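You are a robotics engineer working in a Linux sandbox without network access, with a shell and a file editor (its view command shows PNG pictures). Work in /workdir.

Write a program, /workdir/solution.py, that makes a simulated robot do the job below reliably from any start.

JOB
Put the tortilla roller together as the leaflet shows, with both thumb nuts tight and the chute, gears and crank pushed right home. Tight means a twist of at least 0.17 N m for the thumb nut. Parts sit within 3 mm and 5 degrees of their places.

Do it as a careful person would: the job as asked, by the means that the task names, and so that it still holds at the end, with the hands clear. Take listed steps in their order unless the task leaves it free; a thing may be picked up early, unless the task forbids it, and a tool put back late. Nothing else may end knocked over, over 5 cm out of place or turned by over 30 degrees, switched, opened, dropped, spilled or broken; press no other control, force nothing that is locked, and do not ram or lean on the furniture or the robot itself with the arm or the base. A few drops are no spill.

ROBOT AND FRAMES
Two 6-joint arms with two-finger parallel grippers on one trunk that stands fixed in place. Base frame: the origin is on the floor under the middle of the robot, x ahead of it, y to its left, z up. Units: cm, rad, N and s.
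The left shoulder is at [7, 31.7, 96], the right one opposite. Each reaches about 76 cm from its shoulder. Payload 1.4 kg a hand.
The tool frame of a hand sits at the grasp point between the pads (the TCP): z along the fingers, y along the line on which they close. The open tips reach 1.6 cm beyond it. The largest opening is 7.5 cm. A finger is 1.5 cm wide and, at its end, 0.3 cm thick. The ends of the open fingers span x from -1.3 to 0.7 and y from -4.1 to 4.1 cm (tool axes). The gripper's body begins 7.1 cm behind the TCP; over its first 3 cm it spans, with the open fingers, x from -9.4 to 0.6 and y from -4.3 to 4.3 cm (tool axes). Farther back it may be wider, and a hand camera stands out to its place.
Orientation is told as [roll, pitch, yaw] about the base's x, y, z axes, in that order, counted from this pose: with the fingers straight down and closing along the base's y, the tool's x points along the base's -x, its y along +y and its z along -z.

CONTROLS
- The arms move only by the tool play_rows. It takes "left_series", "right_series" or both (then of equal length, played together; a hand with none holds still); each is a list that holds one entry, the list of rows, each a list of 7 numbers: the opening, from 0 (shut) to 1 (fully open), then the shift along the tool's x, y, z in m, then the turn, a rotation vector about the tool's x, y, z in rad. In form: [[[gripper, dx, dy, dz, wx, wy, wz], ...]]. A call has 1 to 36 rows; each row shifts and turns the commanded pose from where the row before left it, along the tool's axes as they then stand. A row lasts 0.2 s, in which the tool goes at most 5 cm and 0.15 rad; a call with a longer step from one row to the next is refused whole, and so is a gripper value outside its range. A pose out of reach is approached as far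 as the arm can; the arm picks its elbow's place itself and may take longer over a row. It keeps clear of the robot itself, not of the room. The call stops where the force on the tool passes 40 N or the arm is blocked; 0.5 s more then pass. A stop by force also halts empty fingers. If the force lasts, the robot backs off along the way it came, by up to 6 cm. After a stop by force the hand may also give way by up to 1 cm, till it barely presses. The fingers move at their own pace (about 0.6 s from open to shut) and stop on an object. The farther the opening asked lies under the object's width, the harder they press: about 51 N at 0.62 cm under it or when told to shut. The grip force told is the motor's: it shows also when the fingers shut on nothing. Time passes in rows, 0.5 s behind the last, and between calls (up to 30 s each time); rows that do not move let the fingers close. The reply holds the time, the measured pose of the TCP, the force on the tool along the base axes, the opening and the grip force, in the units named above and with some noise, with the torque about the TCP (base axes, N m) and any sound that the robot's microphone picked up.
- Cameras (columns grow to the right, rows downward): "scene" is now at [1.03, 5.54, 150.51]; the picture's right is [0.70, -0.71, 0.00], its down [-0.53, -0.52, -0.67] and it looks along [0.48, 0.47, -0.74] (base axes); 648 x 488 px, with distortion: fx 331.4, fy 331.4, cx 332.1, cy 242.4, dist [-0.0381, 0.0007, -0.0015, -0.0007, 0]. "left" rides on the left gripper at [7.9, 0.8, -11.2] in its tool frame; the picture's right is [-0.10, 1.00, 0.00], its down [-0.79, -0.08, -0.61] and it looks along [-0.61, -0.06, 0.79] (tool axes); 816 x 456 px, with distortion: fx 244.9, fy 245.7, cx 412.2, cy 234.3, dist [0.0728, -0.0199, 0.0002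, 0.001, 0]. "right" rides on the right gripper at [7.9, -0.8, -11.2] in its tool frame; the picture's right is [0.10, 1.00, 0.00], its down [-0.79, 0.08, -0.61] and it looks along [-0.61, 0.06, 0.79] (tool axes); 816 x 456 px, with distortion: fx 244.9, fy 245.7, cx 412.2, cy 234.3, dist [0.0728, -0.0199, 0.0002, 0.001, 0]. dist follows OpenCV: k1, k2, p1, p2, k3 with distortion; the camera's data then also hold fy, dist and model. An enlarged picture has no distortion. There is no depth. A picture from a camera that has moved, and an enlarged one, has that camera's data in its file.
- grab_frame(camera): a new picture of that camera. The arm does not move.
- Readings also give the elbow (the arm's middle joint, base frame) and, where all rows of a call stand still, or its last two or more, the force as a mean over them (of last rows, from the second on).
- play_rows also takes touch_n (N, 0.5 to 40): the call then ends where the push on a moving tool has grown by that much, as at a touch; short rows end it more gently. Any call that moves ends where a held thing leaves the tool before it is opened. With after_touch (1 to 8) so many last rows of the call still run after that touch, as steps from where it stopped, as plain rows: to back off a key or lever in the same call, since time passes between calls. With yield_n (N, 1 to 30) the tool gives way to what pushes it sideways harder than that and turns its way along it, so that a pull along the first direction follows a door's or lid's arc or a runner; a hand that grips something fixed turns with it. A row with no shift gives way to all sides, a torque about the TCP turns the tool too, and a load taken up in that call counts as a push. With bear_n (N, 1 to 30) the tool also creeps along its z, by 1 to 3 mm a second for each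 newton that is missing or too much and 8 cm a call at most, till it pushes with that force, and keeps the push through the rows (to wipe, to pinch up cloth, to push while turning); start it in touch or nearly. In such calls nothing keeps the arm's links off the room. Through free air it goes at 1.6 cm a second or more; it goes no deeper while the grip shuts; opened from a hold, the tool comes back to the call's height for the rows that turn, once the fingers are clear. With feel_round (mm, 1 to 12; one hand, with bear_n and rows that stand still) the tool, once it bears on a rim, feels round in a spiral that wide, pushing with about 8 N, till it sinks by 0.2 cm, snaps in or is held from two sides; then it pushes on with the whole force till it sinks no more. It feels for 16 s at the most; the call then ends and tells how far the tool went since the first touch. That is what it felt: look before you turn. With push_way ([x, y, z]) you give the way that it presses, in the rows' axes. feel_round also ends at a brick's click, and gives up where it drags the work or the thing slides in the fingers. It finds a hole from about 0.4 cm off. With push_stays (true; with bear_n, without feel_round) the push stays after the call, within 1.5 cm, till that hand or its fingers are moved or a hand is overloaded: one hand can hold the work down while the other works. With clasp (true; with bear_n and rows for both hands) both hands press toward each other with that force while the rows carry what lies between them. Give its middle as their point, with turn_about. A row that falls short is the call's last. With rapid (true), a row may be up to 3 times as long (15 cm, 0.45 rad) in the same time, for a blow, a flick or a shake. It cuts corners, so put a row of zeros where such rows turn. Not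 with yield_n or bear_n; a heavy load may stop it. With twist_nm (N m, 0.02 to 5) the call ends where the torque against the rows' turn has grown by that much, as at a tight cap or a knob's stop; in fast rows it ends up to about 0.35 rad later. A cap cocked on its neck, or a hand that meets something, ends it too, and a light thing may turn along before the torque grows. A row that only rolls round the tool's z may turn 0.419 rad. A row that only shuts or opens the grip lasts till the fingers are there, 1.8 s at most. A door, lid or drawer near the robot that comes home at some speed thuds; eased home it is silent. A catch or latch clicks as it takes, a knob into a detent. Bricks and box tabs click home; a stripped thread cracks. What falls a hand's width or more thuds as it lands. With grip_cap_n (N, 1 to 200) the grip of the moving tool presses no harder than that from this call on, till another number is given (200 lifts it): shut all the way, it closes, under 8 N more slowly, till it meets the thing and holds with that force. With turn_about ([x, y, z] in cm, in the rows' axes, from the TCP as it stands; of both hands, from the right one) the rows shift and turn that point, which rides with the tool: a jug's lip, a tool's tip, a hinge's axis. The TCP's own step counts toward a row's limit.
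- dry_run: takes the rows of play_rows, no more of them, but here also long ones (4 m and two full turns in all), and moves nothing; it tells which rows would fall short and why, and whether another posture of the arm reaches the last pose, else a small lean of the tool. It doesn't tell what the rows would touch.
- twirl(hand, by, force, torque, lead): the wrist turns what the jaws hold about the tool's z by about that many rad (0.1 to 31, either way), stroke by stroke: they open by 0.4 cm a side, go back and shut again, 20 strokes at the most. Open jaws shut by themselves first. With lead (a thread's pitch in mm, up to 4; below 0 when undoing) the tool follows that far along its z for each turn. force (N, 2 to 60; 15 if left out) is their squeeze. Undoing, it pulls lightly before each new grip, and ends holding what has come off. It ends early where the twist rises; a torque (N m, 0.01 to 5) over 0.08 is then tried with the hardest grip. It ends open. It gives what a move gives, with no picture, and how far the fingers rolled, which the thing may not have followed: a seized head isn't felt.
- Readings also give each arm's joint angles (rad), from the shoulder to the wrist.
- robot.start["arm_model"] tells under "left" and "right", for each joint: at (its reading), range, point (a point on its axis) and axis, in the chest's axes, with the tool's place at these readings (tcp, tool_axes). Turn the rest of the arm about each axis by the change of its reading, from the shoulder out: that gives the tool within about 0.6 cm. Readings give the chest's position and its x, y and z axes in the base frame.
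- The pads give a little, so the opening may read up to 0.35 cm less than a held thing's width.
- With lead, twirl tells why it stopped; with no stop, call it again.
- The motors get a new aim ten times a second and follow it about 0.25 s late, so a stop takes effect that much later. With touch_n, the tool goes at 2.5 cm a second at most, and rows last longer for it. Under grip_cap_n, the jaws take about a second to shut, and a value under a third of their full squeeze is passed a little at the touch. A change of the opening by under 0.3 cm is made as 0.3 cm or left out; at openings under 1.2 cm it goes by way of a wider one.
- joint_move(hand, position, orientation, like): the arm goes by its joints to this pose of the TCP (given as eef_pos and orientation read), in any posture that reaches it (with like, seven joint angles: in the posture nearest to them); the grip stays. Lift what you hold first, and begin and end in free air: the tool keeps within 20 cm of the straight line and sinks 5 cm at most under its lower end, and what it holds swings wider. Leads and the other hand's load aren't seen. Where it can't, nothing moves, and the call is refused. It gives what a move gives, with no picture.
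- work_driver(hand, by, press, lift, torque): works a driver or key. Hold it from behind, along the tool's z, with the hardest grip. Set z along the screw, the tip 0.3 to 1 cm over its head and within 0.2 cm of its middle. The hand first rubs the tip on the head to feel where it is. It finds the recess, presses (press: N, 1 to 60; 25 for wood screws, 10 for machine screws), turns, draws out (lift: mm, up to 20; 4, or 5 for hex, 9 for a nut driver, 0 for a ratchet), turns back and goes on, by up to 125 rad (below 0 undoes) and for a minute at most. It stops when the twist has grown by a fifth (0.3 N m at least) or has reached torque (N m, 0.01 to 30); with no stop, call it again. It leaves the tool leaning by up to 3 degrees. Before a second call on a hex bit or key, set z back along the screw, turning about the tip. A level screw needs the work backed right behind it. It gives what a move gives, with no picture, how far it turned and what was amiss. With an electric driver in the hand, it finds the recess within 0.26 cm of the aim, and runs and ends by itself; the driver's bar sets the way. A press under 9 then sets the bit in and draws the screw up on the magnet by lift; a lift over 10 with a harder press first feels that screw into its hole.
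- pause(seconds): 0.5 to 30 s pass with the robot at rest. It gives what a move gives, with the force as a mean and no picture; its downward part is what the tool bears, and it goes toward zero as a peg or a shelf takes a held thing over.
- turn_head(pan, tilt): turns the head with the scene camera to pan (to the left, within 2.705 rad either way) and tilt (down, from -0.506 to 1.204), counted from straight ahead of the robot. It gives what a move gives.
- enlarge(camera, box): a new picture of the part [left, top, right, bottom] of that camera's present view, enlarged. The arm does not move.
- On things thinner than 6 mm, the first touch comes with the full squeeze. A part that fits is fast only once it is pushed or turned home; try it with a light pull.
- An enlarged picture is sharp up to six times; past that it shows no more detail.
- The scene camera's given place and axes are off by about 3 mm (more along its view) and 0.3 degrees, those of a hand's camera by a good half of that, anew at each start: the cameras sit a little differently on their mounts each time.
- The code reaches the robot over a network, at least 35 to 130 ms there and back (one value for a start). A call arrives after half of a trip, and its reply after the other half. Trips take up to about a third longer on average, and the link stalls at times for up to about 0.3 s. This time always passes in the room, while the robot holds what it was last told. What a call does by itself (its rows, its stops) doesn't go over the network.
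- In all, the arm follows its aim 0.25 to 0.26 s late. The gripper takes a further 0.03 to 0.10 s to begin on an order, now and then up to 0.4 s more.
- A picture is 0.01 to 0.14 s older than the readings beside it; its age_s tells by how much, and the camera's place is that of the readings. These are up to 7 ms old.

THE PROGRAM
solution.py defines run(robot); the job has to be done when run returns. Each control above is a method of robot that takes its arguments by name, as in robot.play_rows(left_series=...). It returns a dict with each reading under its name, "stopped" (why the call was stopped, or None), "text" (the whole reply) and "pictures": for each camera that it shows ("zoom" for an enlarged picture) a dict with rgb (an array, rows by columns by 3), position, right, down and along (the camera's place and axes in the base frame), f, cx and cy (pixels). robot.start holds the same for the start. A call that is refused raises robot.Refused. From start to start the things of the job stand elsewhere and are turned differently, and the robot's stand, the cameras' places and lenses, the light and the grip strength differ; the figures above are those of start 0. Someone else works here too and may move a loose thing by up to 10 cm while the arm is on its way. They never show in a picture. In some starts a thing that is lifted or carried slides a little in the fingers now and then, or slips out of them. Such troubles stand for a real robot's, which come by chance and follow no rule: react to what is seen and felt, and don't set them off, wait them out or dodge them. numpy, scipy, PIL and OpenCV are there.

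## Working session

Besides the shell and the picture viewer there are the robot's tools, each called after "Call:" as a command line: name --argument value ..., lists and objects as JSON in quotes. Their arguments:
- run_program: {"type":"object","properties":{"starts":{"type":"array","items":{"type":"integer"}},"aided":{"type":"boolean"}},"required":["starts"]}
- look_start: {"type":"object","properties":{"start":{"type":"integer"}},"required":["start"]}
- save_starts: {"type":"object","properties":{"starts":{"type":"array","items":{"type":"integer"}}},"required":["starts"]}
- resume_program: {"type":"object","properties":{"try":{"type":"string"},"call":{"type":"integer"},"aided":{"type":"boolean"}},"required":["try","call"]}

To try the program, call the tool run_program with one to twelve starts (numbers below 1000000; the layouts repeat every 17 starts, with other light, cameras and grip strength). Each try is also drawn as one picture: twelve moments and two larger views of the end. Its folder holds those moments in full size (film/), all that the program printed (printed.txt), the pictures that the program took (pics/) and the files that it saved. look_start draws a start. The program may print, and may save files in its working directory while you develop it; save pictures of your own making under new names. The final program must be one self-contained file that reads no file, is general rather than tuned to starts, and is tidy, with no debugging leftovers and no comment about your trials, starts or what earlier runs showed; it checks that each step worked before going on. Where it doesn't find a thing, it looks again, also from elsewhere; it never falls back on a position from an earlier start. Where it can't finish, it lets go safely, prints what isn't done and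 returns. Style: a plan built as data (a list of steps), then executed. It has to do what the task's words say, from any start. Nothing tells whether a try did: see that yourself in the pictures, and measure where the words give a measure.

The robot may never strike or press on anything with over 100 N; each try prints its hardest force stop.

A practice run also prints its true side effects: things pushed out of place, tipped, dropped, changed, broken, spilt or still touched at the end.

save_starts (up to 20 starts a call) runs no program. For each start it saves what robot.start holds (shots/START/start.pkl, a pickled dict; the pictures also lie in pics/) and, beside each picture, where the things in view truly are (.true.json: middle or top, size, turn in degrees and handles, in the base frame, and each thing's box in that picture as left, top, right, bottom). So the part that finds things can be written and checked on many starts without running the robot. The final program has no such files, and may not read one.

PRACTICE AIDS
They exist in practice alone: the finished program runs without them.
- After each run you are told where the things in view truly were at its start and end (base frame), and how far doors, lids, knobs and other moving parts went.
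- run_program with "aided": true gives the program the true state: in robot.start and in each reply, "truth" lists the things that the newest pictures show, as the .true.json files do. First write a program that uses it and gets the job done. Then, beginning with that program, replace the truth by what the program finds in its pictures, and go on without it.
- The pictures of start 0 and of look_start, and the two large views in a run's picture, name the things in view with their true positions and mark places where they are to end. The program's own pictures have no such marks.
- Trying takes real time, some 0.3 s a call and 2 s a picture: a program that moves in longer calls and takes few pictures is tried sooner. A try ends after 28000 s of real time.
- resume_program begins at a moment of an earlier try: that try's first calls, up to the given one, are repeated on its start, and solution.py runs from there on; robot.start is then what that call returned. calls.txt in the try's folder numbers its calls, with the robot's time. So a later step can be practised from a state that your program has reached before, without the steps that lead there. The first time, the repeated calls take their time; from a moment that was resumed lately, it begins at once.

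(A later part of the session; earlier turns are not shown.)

```bash
cd /workdir; cat src/i_hands.py src/z_main.py
```

```text
# ---------------------------------------------------------------- handling parts

FRAME_BOX = corners((-9, -8, 3), (9, 8, 14))
FIT_FLOOR = np.diag(np.array([0.012] * 3 + [0.0006] * 3) ** 2)
# Where to offer a part, time after time: along the line in which its place is least sure, across that, and how twisted.
OFFERS = [(0, 0, 0), (0.16, 0, 0), (-0.16, 0, 0), (0.08, 0.14, 0.08), (0.08, -0.14, -0.08), (0.3, 0, 0), (0, 0, -0.08), (0, 0, 0.08),
          (-0.08, 0.14, 0), (-0.08, -0.14, 0), (0.24, 0.14, 0), (0.24, -0.14, 0), (-0.3, 0, 0)]


def travel(room, arm, end, pace=3.5):
    """Takes the arm round everything to these joint angles, with the part that it holds."""
    carry = room.carry if room.carry and room.carry.arm is arm else None
    load = carry and moved(carry.held, carry.part.kind.skin)
    way = route(arm, arm.angles, end, max(arm.opening, arm.asked), room.obstacles(arm, [carry and carry.part]), load)
    if way is None:
        raise Trouble(f'the {arm.name} arm finds no free way')
    stopped = arm.follow(way, pace)
    if stopped:
        raise Trouble(f'the {arm.name} arm was stopped: {stopped}')


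def park(room, but=None):
    for arm in room.arms:
        if arm is not but and norm(arm.angles - arm.home) > 0.1:
            travel(room, arm, arm.home)


def go_to(room, arm, tool):
    park(room, arm)
    travel(room, arm, angles_for(arm.side, tool))


def sight(room, arm, points=None, without=(), more=()):
    """Looks at the frame, and so learns where the hand truly is. Returns the view, or None if the frame isn't made out."""
    view = arm.look(moved(room.frame, FRAME_BOX) if points is None else points)
    view.blocked_by += room.sights(without) + list(more)
    pivot = moved(room.frame, (0, 0, 8))
    fit = Fit(FRAME, room.frame, [view], 1.5 * arm.doubt(pivot), pivot=pivot, most=1200)
    if fit.match < 0.5 or fit.count < 120:
        return None
    arm.learn(room.frame @ inverse(fit.pose) @ arm.pose, fit.spread + FIT_FLOOR, pivot)
    view.pose, view.blocked_by = arm.pose @ arm.mount, [(hand_shape(arm.opening), arm.pose)]
    return view


def close_up(room, arm, points, without):
    view = arm.look(points)
    view.blocked_by += room.sights([room.board, *without]) + [(FRAME, room.frame)]
    return view


def tools_at(point, azimuths, leans, rolls, contact):
    """Tool poses that put the contact (tool axes) on the point, leaning from straight down toward each azimuth."""
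    turns = np.array([(azimuth, -lean, roll) for azimuth in azimuths for lean in leans for roll in rolls])
    tools = np.tile(np.eye(4), (len(turns), 1, 1))
    tools[:, :3, :3] = Rotation.from_euler('ZYZ', turns).as_matrix() @ DOWNWARD
    tools[:, :3, 3] = point - tools[:, :3, :3] @ contact
    return tools


def effort(arm, angles):
    return np.linalg.norm((angles - arm.angles) * JOINT_LEVERS, axis=1) / 60 + 0.1 / arm.slack(angles)


def calibrate(room, arm):
    """Shows the frame to the hand's camera in a few unlike postures; tells whether it was made out in enough of them."""
    arm.check_mount()
    tried, seen = [], 0
    for _ in range(8):
        options = viewpoints(room, arm, moved(room.frame, (0, 0, 7)), (28, 34) if seen else (32, 40), 4 if seen else 6)[0]
        if not len(options) or seen == 4:
            break
        price = effort(arm, options)
        for angles in tried:
            price += 4 * np.exp(-np.linalg.norm((options - angles) * [2, 2, 2, 1.5, 1.5, 0.8], axis=1))
        travel(room, arm, options[np.argmin(price)])
        tried.append(arm.angles)
        seen += sight(room, arm) is not None
    return seen >= 3


def calibrate_arms(room):
    for arm in room.arms:
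        park(room, arm)
        if arm not in room.hands and calibrate(room, arm):
            room.hands.append(arm)
    if not room.hands:
        raise Trouble('neither hand makes out the frame')


def look_from(room, target, price_of, distances=(18, 22), arms=None):
    """Takes a hand's camera to where it sees the target freely, from a direction with a low price. Returns the arm."""
    obstacles, offers = room.obstacles(None), []
    for arm in arms or room.hands:
        angles, eyes = viewpoints(room, arm, target, distances, 2.5)
        if len(angles):
            ways = (eyes - target) / np.linalg.norm(eyes - target, axis=1, keepdims=True)
            gaps = obstacles.distance(target + ways[:, None] * np.arange(3, 16.0)[:, None], 1.0).min(1)
            prices = effort(arm, angles) + price_of(ways) + 5 * (1 - np.maximum(gaps, 0))
            offers.append((prices.min(), arm, angles[prices.argmin()]))
    if not offers:
        raise Trouble('no hand can look there')
    _, arm, angles = min(offers, key=lambda offer: offer[0])
    park(room, arm)
    arm.asked = WIDEST
    travel(room, arm, angles)
    return arm


def best_of(fits):
    return max(fits, key=lambda fit: fit.match)


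def phases(kind):
    """The turns from which to fit a part with teeth or ridges."""
    pitch = {GEAR: TOOTH, NUT: RIDGE}.get(kind)
    return [turn(kind.axle, share * pitch) for share in (0, -1 / 3, 1 / 3)] if pitch else [np.eye(4)]


def fit_lying(kind, pose, view, shifts, yaw, most=700):
    """Fits a part that lies on a level surface. A gear is fitted by its patch of colour first, then by its teeth."""
    def doubt(shifts, yaw):
        free = leeway(pose, shifts, (0.005, 0.005, yaw))
        return free if kind.axle is None else np.column_stack([free, np.append(np.zeros(3), pose[:3, :3] @ kind.axle * 0.05)])

    if kind is GEAR and shifts[0] > 0.2:
        patches = view.stencil('gold', 0.7 * view.focal[0] / moved(inverse(view.pose), pose[:3, 3])[2])
        pose = Fit(GEAR_BLANK, pose, [patches], leeway(pose, shifts, (0.005, 0.005, yaw)), most=280).pose
        shifts, yaw = np.minimum(shifts, 0.15), min(yaw, 0.05)
    return best_of(Fit(kind.shape, pose @ phase, [view], doubt(shifts, yaw), most=most) for phase in phases(kind))


def end_match(kind, pose, view):
    """How well the two tips of a roller show where they would be with it lying this way round."""
    lengthwise, scores = unit(np.subtract(*view.project(moved(pose, (X, -X))))), []
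    for spin in np.arange(12) * np.pi / 24:
        outline = Outline(kind.shape, pose @ turn(X, spin), view, 2500)
        x = outline.points[:, 0]
        tips = ((x < kind.shape.low[0] + 0.15) | (x > kind.shape.high[0] - 0.15)) & (np.abs(outline.across @ lengthwise) > 0.6)
        scores.append(outline.support()[tips].sum() / (tips.sum() + 3) if tips.any() else 0)
    return np.mean(np.sort(scores)[-4:])


def right_way_round(kind, pose, view, trust=1.0):
    """The roller's pose, turned end for end if its tips speak against it; the more it is trusted, the plainer they must."""
    other = turn(Z, np.pi, pose[:3, 3]) @ pose
    return other if end_match(kind, other, view) > (1 + 2 * trust) * end_match(kind, pose, view) + 0.15 * trust else pose


def refit(room, arm, part, shifts=(0.5, 0.5, 0.35), yaw=0.06):
    """Looks at a lying part from the hand and corrects its pose. Returns the view."""
    kind, view = part.kind, close_up(room, arm, part.corners(1.0 + shifts[0]), [part])
    fit = fit_lying(kind, part.pose, view, shifts, yaw)
    if fit.match < 0.65 or fit.weakest < 0.45:
        wider = fit_lying(kind, part.pose, view, (1.2, 1.2, 0.3), 0.15)
        fit = wider if wider.match > fit.match + 0.05 else fit
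    if fit.match < (0.7 if shifts[0] > 0.2 else 0.5) and kind in room.toppled and not part.perched:
        spot = shift(*part.centre[:2], room.ground(part.centre))
        other = best_of(fit_lying(kind, spot @ pose, view, (0.8, 0.8, 0.15), 0.1, 280) for pose in lying(kind, kind.rests))
        fit = other if other.match > max(0.6, fit.match + 0.07) else fit
    if fit.match < 0.5 or fit.weakest < 0.3 or fit.count < 60:
        part.perched = False
        room.toppled.add(kind)
        room.missed_at[kind].append(part.centre)
        raise Trouble(f'the {kind.name} is not where it was')
    part.pose = fit.pose
    return view


class Carry:
    """A part in a hand; `held` is its pose in the tool's axes."""

    def __init__(self, room, part, hold):
        self.room, self.part, self.arm, self.width = room, part, hold.arm, hold.width
        self.held, self.match = inverse(hold.grip), 0.7

    @property
    def pose(self):
        return self.arm.pose @ self.held

    def tool_for(self, pose):
        return pose @ inverse(self.held)

    def gripping(self):
        return max(self.width - 0.6, 0.1) < self.arm.opening < self.width + 0.5

    def block(self, view):
        view.blocked_by = view.blocked_by[:1] + self.room.sights([self.part, self.room.board]) + [(FRAME, self.room.frame)]
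        return view

    def made_out(self):
        """Looks closely at how the part lies in the hand, and tells whether it is found there, or else is out of sight."""
        kind, tool, best = self.part.kind, self.arm.pose, None
        self.part.pose = self.pose
        view = self.block(self.arm.look(self.part.corners(1.0)))
        for scale in (1, 3, 8):
            doubt = leeway(tool, np.array([0.15, 0.04, 0.15]) * scale, np.array([0.015, 0.04, 0.015]) * scale, tool)
            fit = Fit(kind.shape, self.pose, [view], doubt, pivot=moved(tool, (0, 0, 1)))
            if best is None or fit.match + fit.weakest > best.match + best.weakest + 0.08:
                best = fit
            if best.match > self.match - 0.07 and best.weakest > 0.45:
                break
            if best.count < 40:
                return True
        if best.match < 0.45 or best.weakest < 0.25:
            return False
        self.held, self.part.pose, self.match = inverse(tool) @ best.pose, best.pose, best.match
        return True

    def inspect(self):
        if not (self.gripping() and self.made_out()):
            raise Trouble(f'the {self.part.kind.name} has slipped')

    def has_slid(self, view):
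        """Whether a wider view shows the part elsewhere in the hand than it was."""
        tool = self.arm.pose
        doubt = np.hstack([leeway(tool, (0.1, 0.1, 0.01), 0, view.pose)[:, :3], leeway(tool, 0, (0.01, 0.03, 0.01), tool)[:, 3:]])
        fit = Fit(self.part.kind.shape, self.pose, [self.block(view)], doubt)
        change = doubt @ fit.state
        return fit.match < self.match - 0.1 or norm(change[:3]) > 0.06 or norm(change[3:]) * self.part.kind.size > 0.15

    def bring(self, pose):
        travel(self.room, self.arm, angles_for(self.arm.side, self.tool_for(pose)), 2.5)

    def watch(self):
        """Looks at the part with the scene camera, and so learns where the hand is."""
        view = self.room.scene(self.part.corners(1.0), [self.part])
        view.blocked_by.append((FRAME, self.room.frame))
        pivot = self.part.centre
        fit = Fit(self.part.kind.shape, self.pose, [view], 2 * self.arm.doubt(pivot), pivot=pivot)
        if fit.match < 0.55 or fit.count < 120:
            return False
        self.arm.learn(self.tool_for(fit.pose), fit.spread + 9 * FIT_FLOOR, pivot)
        return True

    def measure(self):
        """Finds the part's pose from what the cameras see of it and of the frame."""
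        self.part.pose = self.pose
        points = np.vstack([self.part.corners(0.5), moved(self.room.frame, FRAME_BOX)])
        view = sight(self.room, self.arm, points, [self.part], [(self.part.kind.shape, self.pose)])
        if view is None or not self.gripping() or self.has_slid(view):
            self.inspect()
        known = (self.part.kind.size > 12 and self.watch()) or view is not None
        self.part.pose = self.pose
        return known

    def align(self, pose, within):
        for _ in range(3):
            known = self.measure()
            miss = gap(self.pose, pose)
            if known and norm(miss[:3]) < within and norm(miss[3:]) * max(self.part.kind.size, 6) < 3 * within:
                return
            self.arm.glide(self.tool_for(pose))

    def offer(self, near, inside, unsure=None):
        """Offers the part to its opening, each time a little elsewhere, till it has gone in. Tells whether it has."""
        way = unit((inside - near)[:3, 3])
        sideways = unit(np.cross(way, (self.arm.pose @ self.arm.mount - self.pose)[:3, 3] if unsure is None else unsure))
        across = np.array([np.cross(sideways, way), sideways])
        for *offset, twist in OFFERS:
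            aside = nudge(np.append(offset @ across, way * twist * (self.part.kind in (GEAR, CRANK))), near[:3, 3])
            self.arm.play([self.tool_for(shift(*-way * back) @ aside @ near) for back in (0.5, 0.5, 0.25, 0.05)])
            self.measure()
            self.arm.play([self.tool_for(aside @ between(near, inside, share)) for share in (0, 0.05, 0.15, 0.3, 0.5, 0.75, 1)])
            self.measure()
            miss = gap(inside, self.pose)
            if miss[:3] @ way > -0.33 and norm(across @ miss[:3]) < 0.3 and norm(across @ miss[3:]) < 0.12:
                return True
            self.arm.glide(shift(*-way * (0.4 + norm((inside - near)[:3, 3]))) @ self.arm.pose)
        return False

    def lead(self, pose, touch=10):
        """Takes the part slowly to the pose, unless it meets something."""
        self.arm.glide(self.tool_for(pose), 0.4, touch_n=touch)

    def short_of(self, pose, way):
        return float((pose[:3, 3] - self.pose[:3, 3]) @ way)

    def let_go(self):
        self.part.pose, self.room.carry = self.pose, None
        self.arm.grip(self.width + LET_GO)
        self.arm.glide(self.arm.pose @ shift(z=-3), 0.6)

    def abandon(self):
        """Lets go without knowing how the part comes to rest."""
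        self.let_go()
        self.room.toppled.add(self.part.kind)


def hover(room, planner):
    """Takes a hand over the lying part and makes sure of its place. Returns the hold to take."""
    part = planner.part
    for _ in range(3):
        hold, believed = planner.hold(room.hands), part.pose
        if hold is None:
            break
        arm, tool = hold.arm, believed @ hold.same @ hold.grip @ shift(z=-HOVER)
        wide = min(hold.width + 3, WIDEST)
        arm.asked = wide if clearance(arm, angles_for(arm.side, tool), wide, room.obstacles(None)) > 0.7 else hold.width + REACH_IN
        go_to(room, arm, tool)
        if norm(part.centre - room.frame[:3, 3]) < 22:
            sight(room, arm)
        view = refit(room, arm, part)
        if part.kind in ROLLERS:
            part.pose = right_way_round(part.kind, part.pose, view)
        hold = planner.hold([arm], arm.pose)
        if hold is not None and norm(gap(tool, part.pose @ hold.same @ hold.grip @ shift(z=-HOVER)) * [1, 1, 1, 5, 5, 5]) < 2.5:
            return hold
    raise Trouble(f'no hand can take the {part.kind.name}')


def pinch(room, part, hold):
    """Goes down from where the hand hovers, and shuts it on the part."""
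    arm, grip = hold.arm, hold.same @ hold.grip
    arm.asked = hold.width + REACH_IN
    arm.glide(part.pose @ grip @ shift(z=-2))
    refit(room, arm, part, (0.15, 0.15, 0.15), 0.02)
    tool = part.pose @ grip
    room.poor_holds.append(tool)
    if arm.play([tool @ shift(z=z) for z in (-1.8, -1.6, -1.2, -0.7, -0.25, 0)], touch_n=20) or arm.home_in(tool, 0.12, 1):
        arm.glide(tool @ shift(z=-HOVER))
        raise Trouble(f'the hand met something on its way to the {part.kind.name}')
    arm.grip(0)
    room.carry = Carry(room, part, hold)


def lift(carry):
    """Lifts the part a little, and puts it back if it doesn't lie in the hand as it should."""
    arm, part, start = carry.arm, carry.part, carry.arm.pose
    arm.glide(shift(z=3.5 if part.perched else 1.5) @ start, 0.5)
    if not (carry.gripping() and carry.made_out()):
        arm.glide(start, 0.5, touch_n=15)
        carry.abandon()
        raise Trouble(f'the {part.kind.name} is not held well')
    part.perched = False
    carry.room.missed_at[part.kind].clear()
    carry.room.poor_holds.pop()


def drag(carry, poses):
    """Draws the part through these poses and leaves it there."""
    tools = [carry.tool_for(pose) for pose in poses]
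    carry.arm.play([step for a, b in zip([carry.arm.pose, *tools], tools) for step in carry.arm.line(a, b, 0.7)])
    carry.abandon()


def put_down(carry, entry):
    """Sets the part on the table. Tells whether it is sure to lie as planned."""
    carry.bring(entry.poses[0])
    sure = carry.made_out() and np.allclose(entry.rest, entry.poses[-1])
    carry.lead(entry.poses[-1], 12)
    carry.let_go() if sure else carry.abandon()
    carry.part.pose = entry.rest
    return sure


# ---------------------------------------------------------------- the plan
# A slot gives a part's place in the machine's axes, the way out of it, how far out the part may sit once it is
# let go, the ways in, how to seat the part, and the roller whose square end it goes on.

Slot = collections.namedtuple('Slot', 'name kind place out loose entries seat shaft', defaults=[None])
Step = collections.namedtuple('Step', 'title action slot', defaults=[None])

BASE = Slot('base', CHUTE, (0, -1.1, BASE_TOP), -Y, 6.6, chute_entries, seat_chute)
REAR = Slot('rear', PLAIN, (0, AXLE_Y, AXLE_HEIGHT), Z, 0.4, roller_entries, seat_roller)
FRONT = Slot('front', FORMING, (0, -AXLE_Y, AXLE_HEIGHT), Z, 0.4, roller_entries, seat_roller)
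LEFT_WALL = Slot('left wall', BAR, (-STUD_X, 0, 10.2), Z, 0.4, bar_entries, seat_firmly)
RIGHT_WALL = Slot('right wall', BAR, (STUD_X, 0, 10.2), Z, 0.4, bar_entries, seat_firmly)
LEFT_STUD = Slot('left stud', NUT, (-STUD_X, 0, 12.2), Z, 1.1, nut_entries, seat_nut)
RIGHT_STUD = Slot('right stud', NUT, (STUD_X, 0, 12.2), Z, 1.1, nut_entries, seat_nut)
REAR_SQUARE = Slot('rear square', GEAR, (-9.45, AXLE_Y, AXLE_HEIGHT), -X, 1.7, gear_entries, seat_firmly, REAR)
FRONT_SQUARE = Slot('front square', GEAR, (-9.45, -AXLE_Y, AXLE_HEIGHT), -X, 1.7, gear_entries, seat_firmly, FRONT)
RIGHT_SQUARE = Slot('right square', CRANK, (8.62, -AXLE_Y, AXLE_HEIGHT), X, 1.9, crank_entries, seat_firmly, FRONT)
RODS = Slot('rods', HOPPER, (0, 0, 9.2), Z, 0.3, hopper_entries, seat_firmly)

PLAN = [
    Step('find the frame', locate_frame),
    Step('find the parts', survey),
    Step('learn where the hands truly are', calibrate_arms),
    Step('clear the way for the chute', clear_the_way),
    Step('set the chute on the base', put_in, BASE),
    Step('push the chute home', push_home, BASE),
    Step('lay the plain roller in the rear slots', put_in, REAR),
    Step('lay the forming roller in the front slots', put_in, FRONT),
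    Step('put a bearing bar on the left wall', put_in, LEFT_WALL),
    Step('put a bearing bar on the right wall', put_in, RIGHT_WALL),
    Step('start a thumb nut on the left stud', put_in, LEFT_STUD),
    Step('tighten the left thumb nut', tighten, LEFT_STUD),
    Step('start a thumb nut on the right stud', put_in, RIGHT_STUD),
    Step('tighten the right thumb nut', tighten, RIGHT_STUD),
    Step('put a gear on the plain roller', put_in, REAR_SQUARE),
    Step('push the rear gear home', push_home, REAR_SQUARE),
    Step('put a gear on the forming roller', put_in, FRONT_SQUARE),
    Step('push the front gear home', push_home, FRONT_SQUARE),
    Step('put the crank on the forming roller', put_in, RIGHT_SQUARE),
    Step('push the crank home', push_home, RIGHT_SQUARE),
    Step('set the hopper on the rods', put_in, RODS),
]
MOST_SETBACKS = 4


def free_the_hands(room):
    """Sets down whatever is still held, and parks the arms."""
    carry = room.carry
    if carry is not None and carry.arm.opening > 0.1:
        put_down(carry, Planner(room, carry.part).entry(carry, rest_first=True))
    elif carry is not None:
        carry.abandon()
    park(room)


def is_done(room, step):
    return step.title in room.done and (step.slot is None or room.part_in(step.slot) is not None)


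def attempt(room, step, after_setback):
    if after_setback and room.hands:
        free_the_hands(room)
        survey(room)
    if step.slot is None:
        step.action(room)
    else:
        room.done -= {other.title for other in PLAN[PLAN.index(step):] if other.slot is step.slot}
        step.action(room, step.slot)
    room.done.add(step.title)


def work(room, refused):
    setbacks, failed = collections.Counter(), False
    while step := next((step for step in PLAN if not is_done(room, step)), None):
        try:
            attempt(room, step, failed)
            failed = False
        except (Trouble, refused) as trouble:
            print(f'Setback at "{step.title}": {trouble}.')
            setbacks[step.title] += 1
            failed = True
            if setbacks[step.title] > MOST_SETBACKS:
                return


def run(robot):
    room = Room(Link(robot))
    work(room, robot.Refused)
    try:
        free_the_hands(room)
    except (Trouble, robot.Refused) as trouble:
        print(f'The hands are not clear: {trouble}.')
    undone = [step.title for step in PLAN if not is_done(room, step)]
    print('Not done: ' + '; '.join(undone) + '.' if undone else 'The tortilla roller is put together.')
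```

```bash
cd /workdir; cat src/k_steps.py
```

```text
# ---------------------------------------------------------------- the ways in: poses to pass, and how to seat the part

def chute_entries(goal):
    return [Entry([goal @ shift(0, y, z) for y, z in ((-13.9, 1.7), (-13.4, 1.7), (-12.4, 1.7), (-5.4, 1.5), (-5.4, 0))])]


def roller_entries(goal):
    return [Entry([shift(z=z) @ goal for z in (4.35, *np.linspace(2.65, drop, 5))], 1.5 * drop) for drop in np.arange(6) * 0.3]


def bar_entries(goal):
    return [Entry([shift(z=z) @ goal for z in (3.5, 2.5, 1.6, 0)])]


def nut_entries(goal):
    return [Entry([shift(z=z) @ goal for z in (2.5, 1.5, 0.65)])]


def gear_entries(goal):
    return [Entry([goal @ shift(-out) for out in (3.4, 2.3, 1.4, short)], cost) for short, cost in ((0, 0), (0.45, 1.5), (0.85, 2.5), (1.1, 4))]


def crank_entries(goal):
    return [Entry([goal @ M @ shift(out) for out in (3.8, 2.6, 1.7, short)], short + 1 - (goal @ M)[2, 2])
            for short in (0, 0.5, 1.0) for M in spins(X, 4)]


def hopper_entries(goal):
    return [Entry([shift(z=z) @ goal for z in (4.5, 2.4, 1.5, 0)])]


def seat_chute(carry, poses, way):
    if not carry.offer(poses[1], poses[2], carry.room.frame[:3, 0]):
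        return False
    for pose in poses[3:]:
        carry.lead(pose, 12)
    carry.measure()
    return carry.short_of(poses[-1], way) < 1 and carry.short_of(poses[-1], -Z) < 0.6


def seat_roller(carry, poses, way):
    carry.arm.home_in(carry.tool_for(poses[1]), 0.1, pace=0.5)
    for _ in range(2):
        carry.lead(poses[-1])
        carry.measure()
        ends = moved(carry.pose, (WALL_X * X, -WALL_X * X))[:, 2]
        if ends.max() < min(poses[-1][2, 3] + 0.6, TABLE + WALL_TOP + 0.1):
            return True
    return False


def seat_firmly(carry, poses, way):
    """Offers the part to its opening and feeds it on along the way, with a wiggle where it catches."""
    if not carry.offer(poses[1], poses[2]):
        return False
    for wiggle in (0, 0.06, -0.06):
        end = shift(*way * 0.1) @ turn(way, wiggle, poses[-1][:3, 3]) @ poses[-1]
        carry.lead(end, 9)
        carry.measure()
        if carry.short_of(poses[-1], way) < 0.3:
            return True
    return False


def seat_nut(carry, poses, way):
    """Sets the nut on the tip of its stud and gives it a first turn, pressing lightly."""
    arm = carry.arm
    if not carry.offer(poses[1], poses[2]):
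        return False
    start = [turn(Z, -0.1 * k, carry.pose[:3, 3]) @ shift(z=-0.03 * min(k, 4)) @ arm.pose for k in range(1, 9)]
    angles = angles_for(arm.side, np.array(start))
    free = (arm.slack(angles) > 0.03) & (clearance(arm, angles, arm.opening, carry.room.obstacles(arm, [carry.part])) > 0.05)
    if free[0]:
        arm.play(start[:np.cumprod(free).sum()])
    return True


# ---------------------------------------------------------------- the steps

def home_of(room, slot, pose=None):
    """The slot's place, turned as the given pose is about the axis that the part may turn on."""
    home = room.frame @ shift(*slot.place)
    if pose is None:
        return home
    if slot.kind.axle is None and slot.shaft is None:
        return min(home @ slot.kind.alike, key=lambda M: norm(gap(M, pose)[3:]))
    axle = Z if slot.kind is NUT else X
    if (home[:3, :3] @ axle) @ (pose[:3, :3] @ axle) < 0 and slot.kind is GEAR:
        home = home @ turn(Z, np.pi)
    return home @ turn(axle, turn_of(inverse(home) @ pose) @ axle)


def view_from_head(room, part):
    park(room)
    view = register(room, 0.2, part.corners(1.0))
    if view is None:
        raise Trouble('the frame is not made out')
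    view.blocked_by = room.sights([part]) + [(FRAME, room.frame)]
    return view


def view_from_hand(room, part):
    outward = unit(part.centre - moved(room.frame, (0, 5, 4)))
    arm = look_from(room, part.centre, lambda ways: -3 * ways @ outward, (22, 27))
    sight(room, arm)
    return close_up(room, arm, part.corners(1.5), [part])


def fit_in_slot(room, slot, view):
    part, out = room.part_in(slot), room.frame[:3, :3] @ slot.out
    home, spin = home_of(room, slot, part.pose), 0.08 if part.kind is CRANK else 0.03 if slot.shaft else 0.006
    doubt = leeway(home, 0.05 + 0.15 * np.abs(slot.out) + 0.08 * X, (spin, 0.006, 0.006), room.frame)

    def best(poses):
        fits = [Fit(part.kind.shape, pose, [view], doubt, pivot=pose[:3, 3], most=500) for pose in poses]
        return max(fits, key=lambda fit: fit.match - 0.012 * norm(fit.state))

    turns = {CRANK: np.arange(-6, 7) * 0.2, GEAR: np.arange(-1, 2) * TOOTH / 3}.get(part.kind, [0])
    believed = shift(*out * ((part.pose - home)[:3, 3] @ out)) @ home
    home = home_of(room, slot, best([believed @ turn(X, angle) for angle in turns]).pose)
    return best([shift(*out * far) @ home for far in np.arange(0, slot.loose + 1, 0.45)])


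def gauge(room, slot):
    """How far from home the part in this slot sits, as the scene camera sees it, or else a hand's."""
    part, out = room.part_in(slot), room.frame[:3, :3] @ slot.out
    for view_of in (view_from_head, view_from_hand):
        view = view_of(room, part)
        fit = fit_in_slot(room, slot, view)
        pose = right_way_round(part.kind, fit.pose, view) if part.kind in ROLLERS else fit.pose
        far = float((pose - home_of(room, slot))[:3, 3] @ out)
        if pose is not fit.pose:
            break
        if fit.match > 0.45 and far < slot.loose:
            part.pose = shift(*out * far * (far > 0.3)) @ home_of(room, slot, pose)
            return far
    part.slot, part.pose, part.perched = None, pose, fit.match > 0.55
    room.toppled.add(part.kind)
    raise Trouble(f'the {part.kind.name} is not in its place')


def read_square(room, slot, attempt):
    """Looks closely at the square end of the roller that takes this slot's part. Returns how far it is turned."""
    axle, side = home_of(room, slot.shaft), np.sign(slot.place[0])
    wanted = room.frame[:3, :3] @ unit((side * (0.85, 0.5, 0.7)[attempt % 3], -0.35, (0.45, 0.75, 0.6)[attempt % 3]))
    target = moved(axle, side * 9.8 * X)
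    arm = look_from(room, target, lambda ways: -5 * ways @ wanted)
    sight(room, arm)
    view = close_up(room, arm, target + corners((-2, -2, -1), (2, 2, 1)), [room.part_in(slot.shaft)])
    stub = axle if side < 0 else axle @ shift(RIGHT_END - LEFT_END) @ turn(Z, np.pi)
    doubt = leeway(axle, (0.15, 0.06, 0.06), (0.12, 0.004, 0.004), axle)
    fit = best_of(Fit(STUB, stub @ turn(X, k * np.pi / 12), [view], doubt) for k in range(6))
    if fit.match < 0.5:
        raise Trouble('the end of the roller is not made out')
    across = fit.pose[:3, 1] @ axle[:3, :3]
    return np.arctan2(across[2], across[1])


def read_hole(room, part):
    """Looks at the gear's face and finds how its square hole is turned."""
    for steep in (0.75, 0.55, 0.9):
        arm = look_from(room, part.centre, lambda ways: 5 * np.abs(np.abs(ways @ part.pose[:3, 0]) - steep))
        view = refit(room, arm, part)
        poses, scores = part.pose @ np.array(spins(X, 28)[:7]), []
        for pose in poses:
            outline = Outline(GEAR.shape, pose, view, 4000)
            hole = np.linalg.norm(outline.points[:, 1:], axis=1) < 0.8
            scores.append(outline.support()[hole].sum() / (hole.sum() + 3))
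        if max(scores) > max(0.35, 1.15 * sorted(scores)[-2]):
            part.pose = poses[np.argmax(scores)]
            return
    raise Trouble('the hole of the gear is not made out')


def choose_part(room, slot):
    """The loose part of the slot's kind that is easiest to take."""
    def price(part):
        grip = min(pick_costs(room, arm, part, part.pose).min() for arm in room.hands)
        return min(grip, 20) + 0.05 * norm(part.centre - home_of(room, slot)[:3, 3])

    parts = [part for part in room.parts if part.kind is slot.kind and part.slot is None and part.pose is not None]
    if not parts:
        raise Trouble(f'no {slot.kind.name} is to be seen')
    return min(parts, key=price)


def take(room, planner):
    """Lifts the planner's part and returns the carry; or drags it to where it is easier to take, and returns None."""
    hold = hover(room, planner)
    pinch(room, planner.part, hold)
    if hold.drag is None:
        lift(room.carry)
    else:
        drag(room.carry, hold.drag)
        survey(room)
    return room.carry


CHUTE_WAY = [box((-7.1, -14.5, 0), (7.1, -9.5, 9)), box((-7.1, -23, 2.4), (7.1, -9.5, 9))]
TURNING_PLACES = [[box((x - 8.2, -24.6, 0), (x + 8.2, -9.5, 9))] for x in (0, 2, -2, 4, -4)]


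def parts_in(room, solids):
    loose = [part for part in room.parts if len(part.kind.grips) and part.kind is not CHUTE and part.pose is not None]
    return [part for part in loose if Obstacles(solids).distance(moved(part.pose, part.kind.skin), 1.0).min() < 0]


def set_aside(room, solids):
    """Takes the parts that lie in these solids elsewhere."""
    for _ in range(8):
        for part in parts_in(room, solids)[:1]:
            planner = Planner(room, part, keep_free=solids)
            if take(room, planner):
                put_down(room.carry, planner.entry(room.carry, rest_first=True))
    if parts_in(room, solids):
        raise Trouble('something still lies in the way')


def clear_the_way(room):
    """Makes room for the chute to pass, and to be set down on its way if it has to be turned round."""
    way = placed(CHUTE_WAY, room.frame)
    set_aside(room, way)
    hold = Planner(room, choose_part(room, BASE), chute_entries(home_of(room, BASE))).hold(room.hands)
    if hold is None or hold.cost > 3 * DETOUR:
        set_aside(room, way + min((placed(place, room.frame) for place in TURNING_PLACES), key=lambda place: len(parts_in(room, place))))


def put_in(room, slot):
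    """Fetches a part and seats it in the slot, setting it down on the way where it needs another grip."""
    part, way, misses = choose_part(room, slot), -room.frame[:3, :3] @ slot.out, 0
    for _ in range(10):
        if room.carry is None:
            goal = home_of(room, slot) @ turn(X, read_square(room, slot, misses) if slot.shaft else 0)
            if part.kind is GEAR:
                read_hole(room, part)
            planner, misses_here = Planner(room, part, slot.entries(goal)), 0
            if not take(room, planner):
                part = choose_part(room, slot)
                continue
        carry = room.carry
        entry = planner.entry(carry, rest_first=misses_here == 2)
        if entry.rest is not None:
            if not put_down(carry, entry):
                survey(room)
                part = choose_part(room, slot)
            continue
        carry.bring(entry.poses[0])
        carry.align(entry.poses[0], 0.25)
        if slot.seat(carry, entry.poses, way):
            carry.let_go()
            part.slot = slot.name
            gauge(room, slot)
            return
        misses, misses_here = misses + 1, misses_here + 1
        for pose in entry.poses[1::-1]:
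            carry.arm.glide(carry.tool_for(pose), 0.6)
    raise Trouble(f'the {part.kind.name} does not go in')


def reach_to_push(room, part, tools, opening, way, far):
    """Takes the fingertips just short of the part with the best of these tool poses. Returns the arm and that pose."""
    stages = np.stack([shift(*way * share) @ tools for share in (-2, -0.7, far / 2, far)], 1)
    around = room.obstacles(None, [other for other in room.parts if other is part or other.kind in ROLLERS])
    offers = []
    for arm in room.hands:
        angles, prices = strain(arm, stages)
        gaps = clearance(arm, angles[:, :2], opening, room.obstacles(None)), clearance(arm, angles[:, 2:], opening, around)
        prices = prices + squeeze(gaps[0].min(1)) + squeeze(gaps[1].min(1)) + 0.5 * np.abs(angles[:, 0, 0])
        offers.append((prices.min(), arm, prices.argmin()))
    price, arm, best = min(offers, key=lambda offer: offer[0])
    if not np.isfinite(price):
        raise Trouble(f'no hand can push the {part.kind.name}')
    arm.asked = opening
    arm.grip(opening)
    go_to(room, arm, stages[best, 0])
    sight(room, arm)
    arm.home_in(stages[best, 1])
    return arm, tools[best]


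def push_chute(room, part, way, far, firmness):
    """Pushes on the chute's slope with the shut fingertips, which slip on a little once it is home."""
    azimuths = heading(room.frame) + np.arange(60, 121, 15) * DEG
    spot, leans = moved(part.pose, (0, -5.8, 0.85)), np.arange(35, 66, 5) * DEG
    tools = np.concatenate([tools_at(spot, azimuths, leans, [roll * DEG], np.array([FINGER_EDGE, 0.27 * np.sign(roll), FINGER_END]))
                            for roll in range(-90, 91, 30)])
    arm, tool = reach_to_push(room, part, tools, 0, way, far + 1.3)
    arm.glide(shift(*way * 0.5) @ tool, 0.4)
    arm.glide(shift(*way * (far + 1.3) - Z * (0.15 + 0.04 * far)) @ tool, 0.4, touch_n=15 + 8 * firmness)
    arm.glide(shift(z=0.5) @ arm.pose @ shift(z=-3), 0.6)


def push_hub(room, part, way, far, firmness):
    """Pushes a gear or the crank along its shaft with a fingertip on either side of the hole."""
    face = part.pose[:3, 3] - way * (0.8 if part.kind is GEAR else 2.2)
    downs = [rotation(way * tilt * DEG) @ -Z for tilt in range(-70, 71, 5)]
    tools = np.array([rigid(np.array([way, np.cross(z, way), z]).T, face) @ turn(Y, lean * DEG) @ shift(-0.6, 0, -1.45)
                      for z in downs for lean in (15, 25, 35, 45)])
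    arm, tool = reach_to_push(room, part, tools, 1.4, way, far)
    arm.bear(way, 8 + 4 * firmness, 12)
    arm.bear(way, 1, 4)
    arm.glide(shift(*-way * 2) @ arm.pose, 0.6)


def push_home(room, slot):
    part, way = room.part_in(slot), -room.frame[:3, :3] @ slot.out
    for firmness in range(3):
        far = max((home_of(room, slot) - part.pose)[:3, 3] @ way, 0)
        (push_chute if part.kind is CHUTE else push_hub)(room, part, way, far, firmness)
        part.pose = shift(*way * far) @ part.pose
        if gauge(room, slot) < 0.17:
            return
    raise Trouble(f'the {part.kind.name} does not go home')


NUT_OPENING, TIGHT = 3.4, 0.42


def best_stroke(room, nut):
    """The arm and the tool poses for the longest clockwise stroke round the nut's axis."""
    point, obstacles, offers = moved(nut.pose, (0, 0, 1.15)), room.obstacles(None, [nut]), []
    for arm, lean, roll in itertools.product(room.hands, np.arange(0, 56, 5) * DEG, (0, np.pi)):
        azimuths = np.arctan2(point[1] - 30 * arm.side, point[0] - 6) + np.arange(180, -180, -5) * DEG
        tools = tools_at(point, azimuths, [lean], [roll], np.array([-0.1, 0, 1.1]))
        angles = angles_for(arm.side, tools)
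        free = (arm.slack(angles) > 0.08) & (angles[:, 2] > 0.8)
        if free.any():
            free[free] = clearance(arm, angles[free], NUT_OPENING, obstacles) > 0.15
            run_ = max(np.split(np.arange(len(free)), np.flatnonzero(~free)), key=len)[1:]
            offers.append((len(run_) - 6 * lean, arm, tools[run_]))
    worth, arm, tools = max(offers, key=lambda offer: offer[0], default=(0, None, None))
    if worth < 4:
        raise Trouble('no hand can turn the nut')
    return arm, tools


def nut_height(room, arm, slot):
    nut, seat = room.part_in(slot), home_of(room, slot)
    doubt = leeway(seat, (0.05, 0.05, 0.2), (0.01, 0.01, 0.06))
    for _ in range(2):
        sight(room, arm)
        view = close_up(room, arm, nut.corners(1.0), [nut])
        fit = best_of(Fit(NUT.shape, nut.pose @ phase, [view], doubt) for phase in phases(NUT))
        if fit.match > 0.45:
            return np.clip(fit.pose[2, 3] - seat[2, 3], 0, 1)
        arm.glide(shift(z=2) @ arm.pose, 0.6)
    gauge(room, slot)
    raise Trouble('the nut is not made out on its stud')


def tighten(room, slot):
    """Runs the nut down stroke by stroke; where it resists, twists it on little by little and measures the torque."""
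    nut, seat = room.part_in(slot), home_of(room, slot)
    arm, tools = best_stroke(room, nut)
    first, sweep = shift(z=seat[2, 3] - nut.pose[2, 3]) @ tools[0], (len(tools) - 1) * 5 * DEG
    high, resists, tight, gripped = nut.pose[2, 3] - seat[2, 3], False, False, False

    def tool_at(angle):
        return turn(Z, -angle, seat[:3, 3]) @ shift(z=high) @ first

    def twist():
        return arm.told('wrist_torque')[2] + np.cross((arm.pose - seat)[:3, 3] / 100, arm.force)[2]

    def stroke(start, end, opening, pace, **options):
        angles = start + (end - start) * np.array([0, 0, *eased(int(abs(end - start) / pace) + 3)])
        return arm.play([tool_at(angle) for angle in angles], [opening] * len(angles), rapid=True, **options)

    arm.asked = NUT_OPENING
    go_to(room, arm, shift(z=2.5) @ tool_at(0))
    for count in range(int(12 * 2 * np.pi / sweep)):
        if count % 5 == 0 or not gripped:
            high = nut_height(room, arm, slot)
        arm.home_in(tool_at(0), 0.3)
        before = arm.pose
        if resists:
            arm.grip(0)
            for _ in range(min(int(sweep / 0.06), 9)):
                arm.play([turn(Z, -0.06, seat[:3, 3]) @ arm.pose])
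                if tight := twist() > TIGHT:
                    break
            resists = twist() > TIGHT / 2
        else:
            resists = stroke(0, sweep, 0, 0.16 if high < 0.12 else 0.28, twist_nm=0.7 * TIGHT) or twist() > 0.7 * TIGHT
        gripped = abs(arm.opening - 2.25) < 0.4
        resists, tight = resists and gripped, tight and gripped
        if tight:
            break
        turned = np.clip(wrap(-turn_of(arm.pose @ inverse(before))[2] - sweep / 2) + sweep / 2, 0, sweep)
        high = max(high - 0.1 * turned / (2 * np.pi), 0)
        nut.pose = shift(z=high) @ seat
        stroke(turned, 0, NUT_OPENING, 0.33)
    arm.grip(NUT_OPENING)
    arm.glide(shift(z=2.5) @ arm.pose, 0.6)
    if gauge(room, slot) > 0.25 or not tight:
        raise Trouble('the nut is not tight')
```

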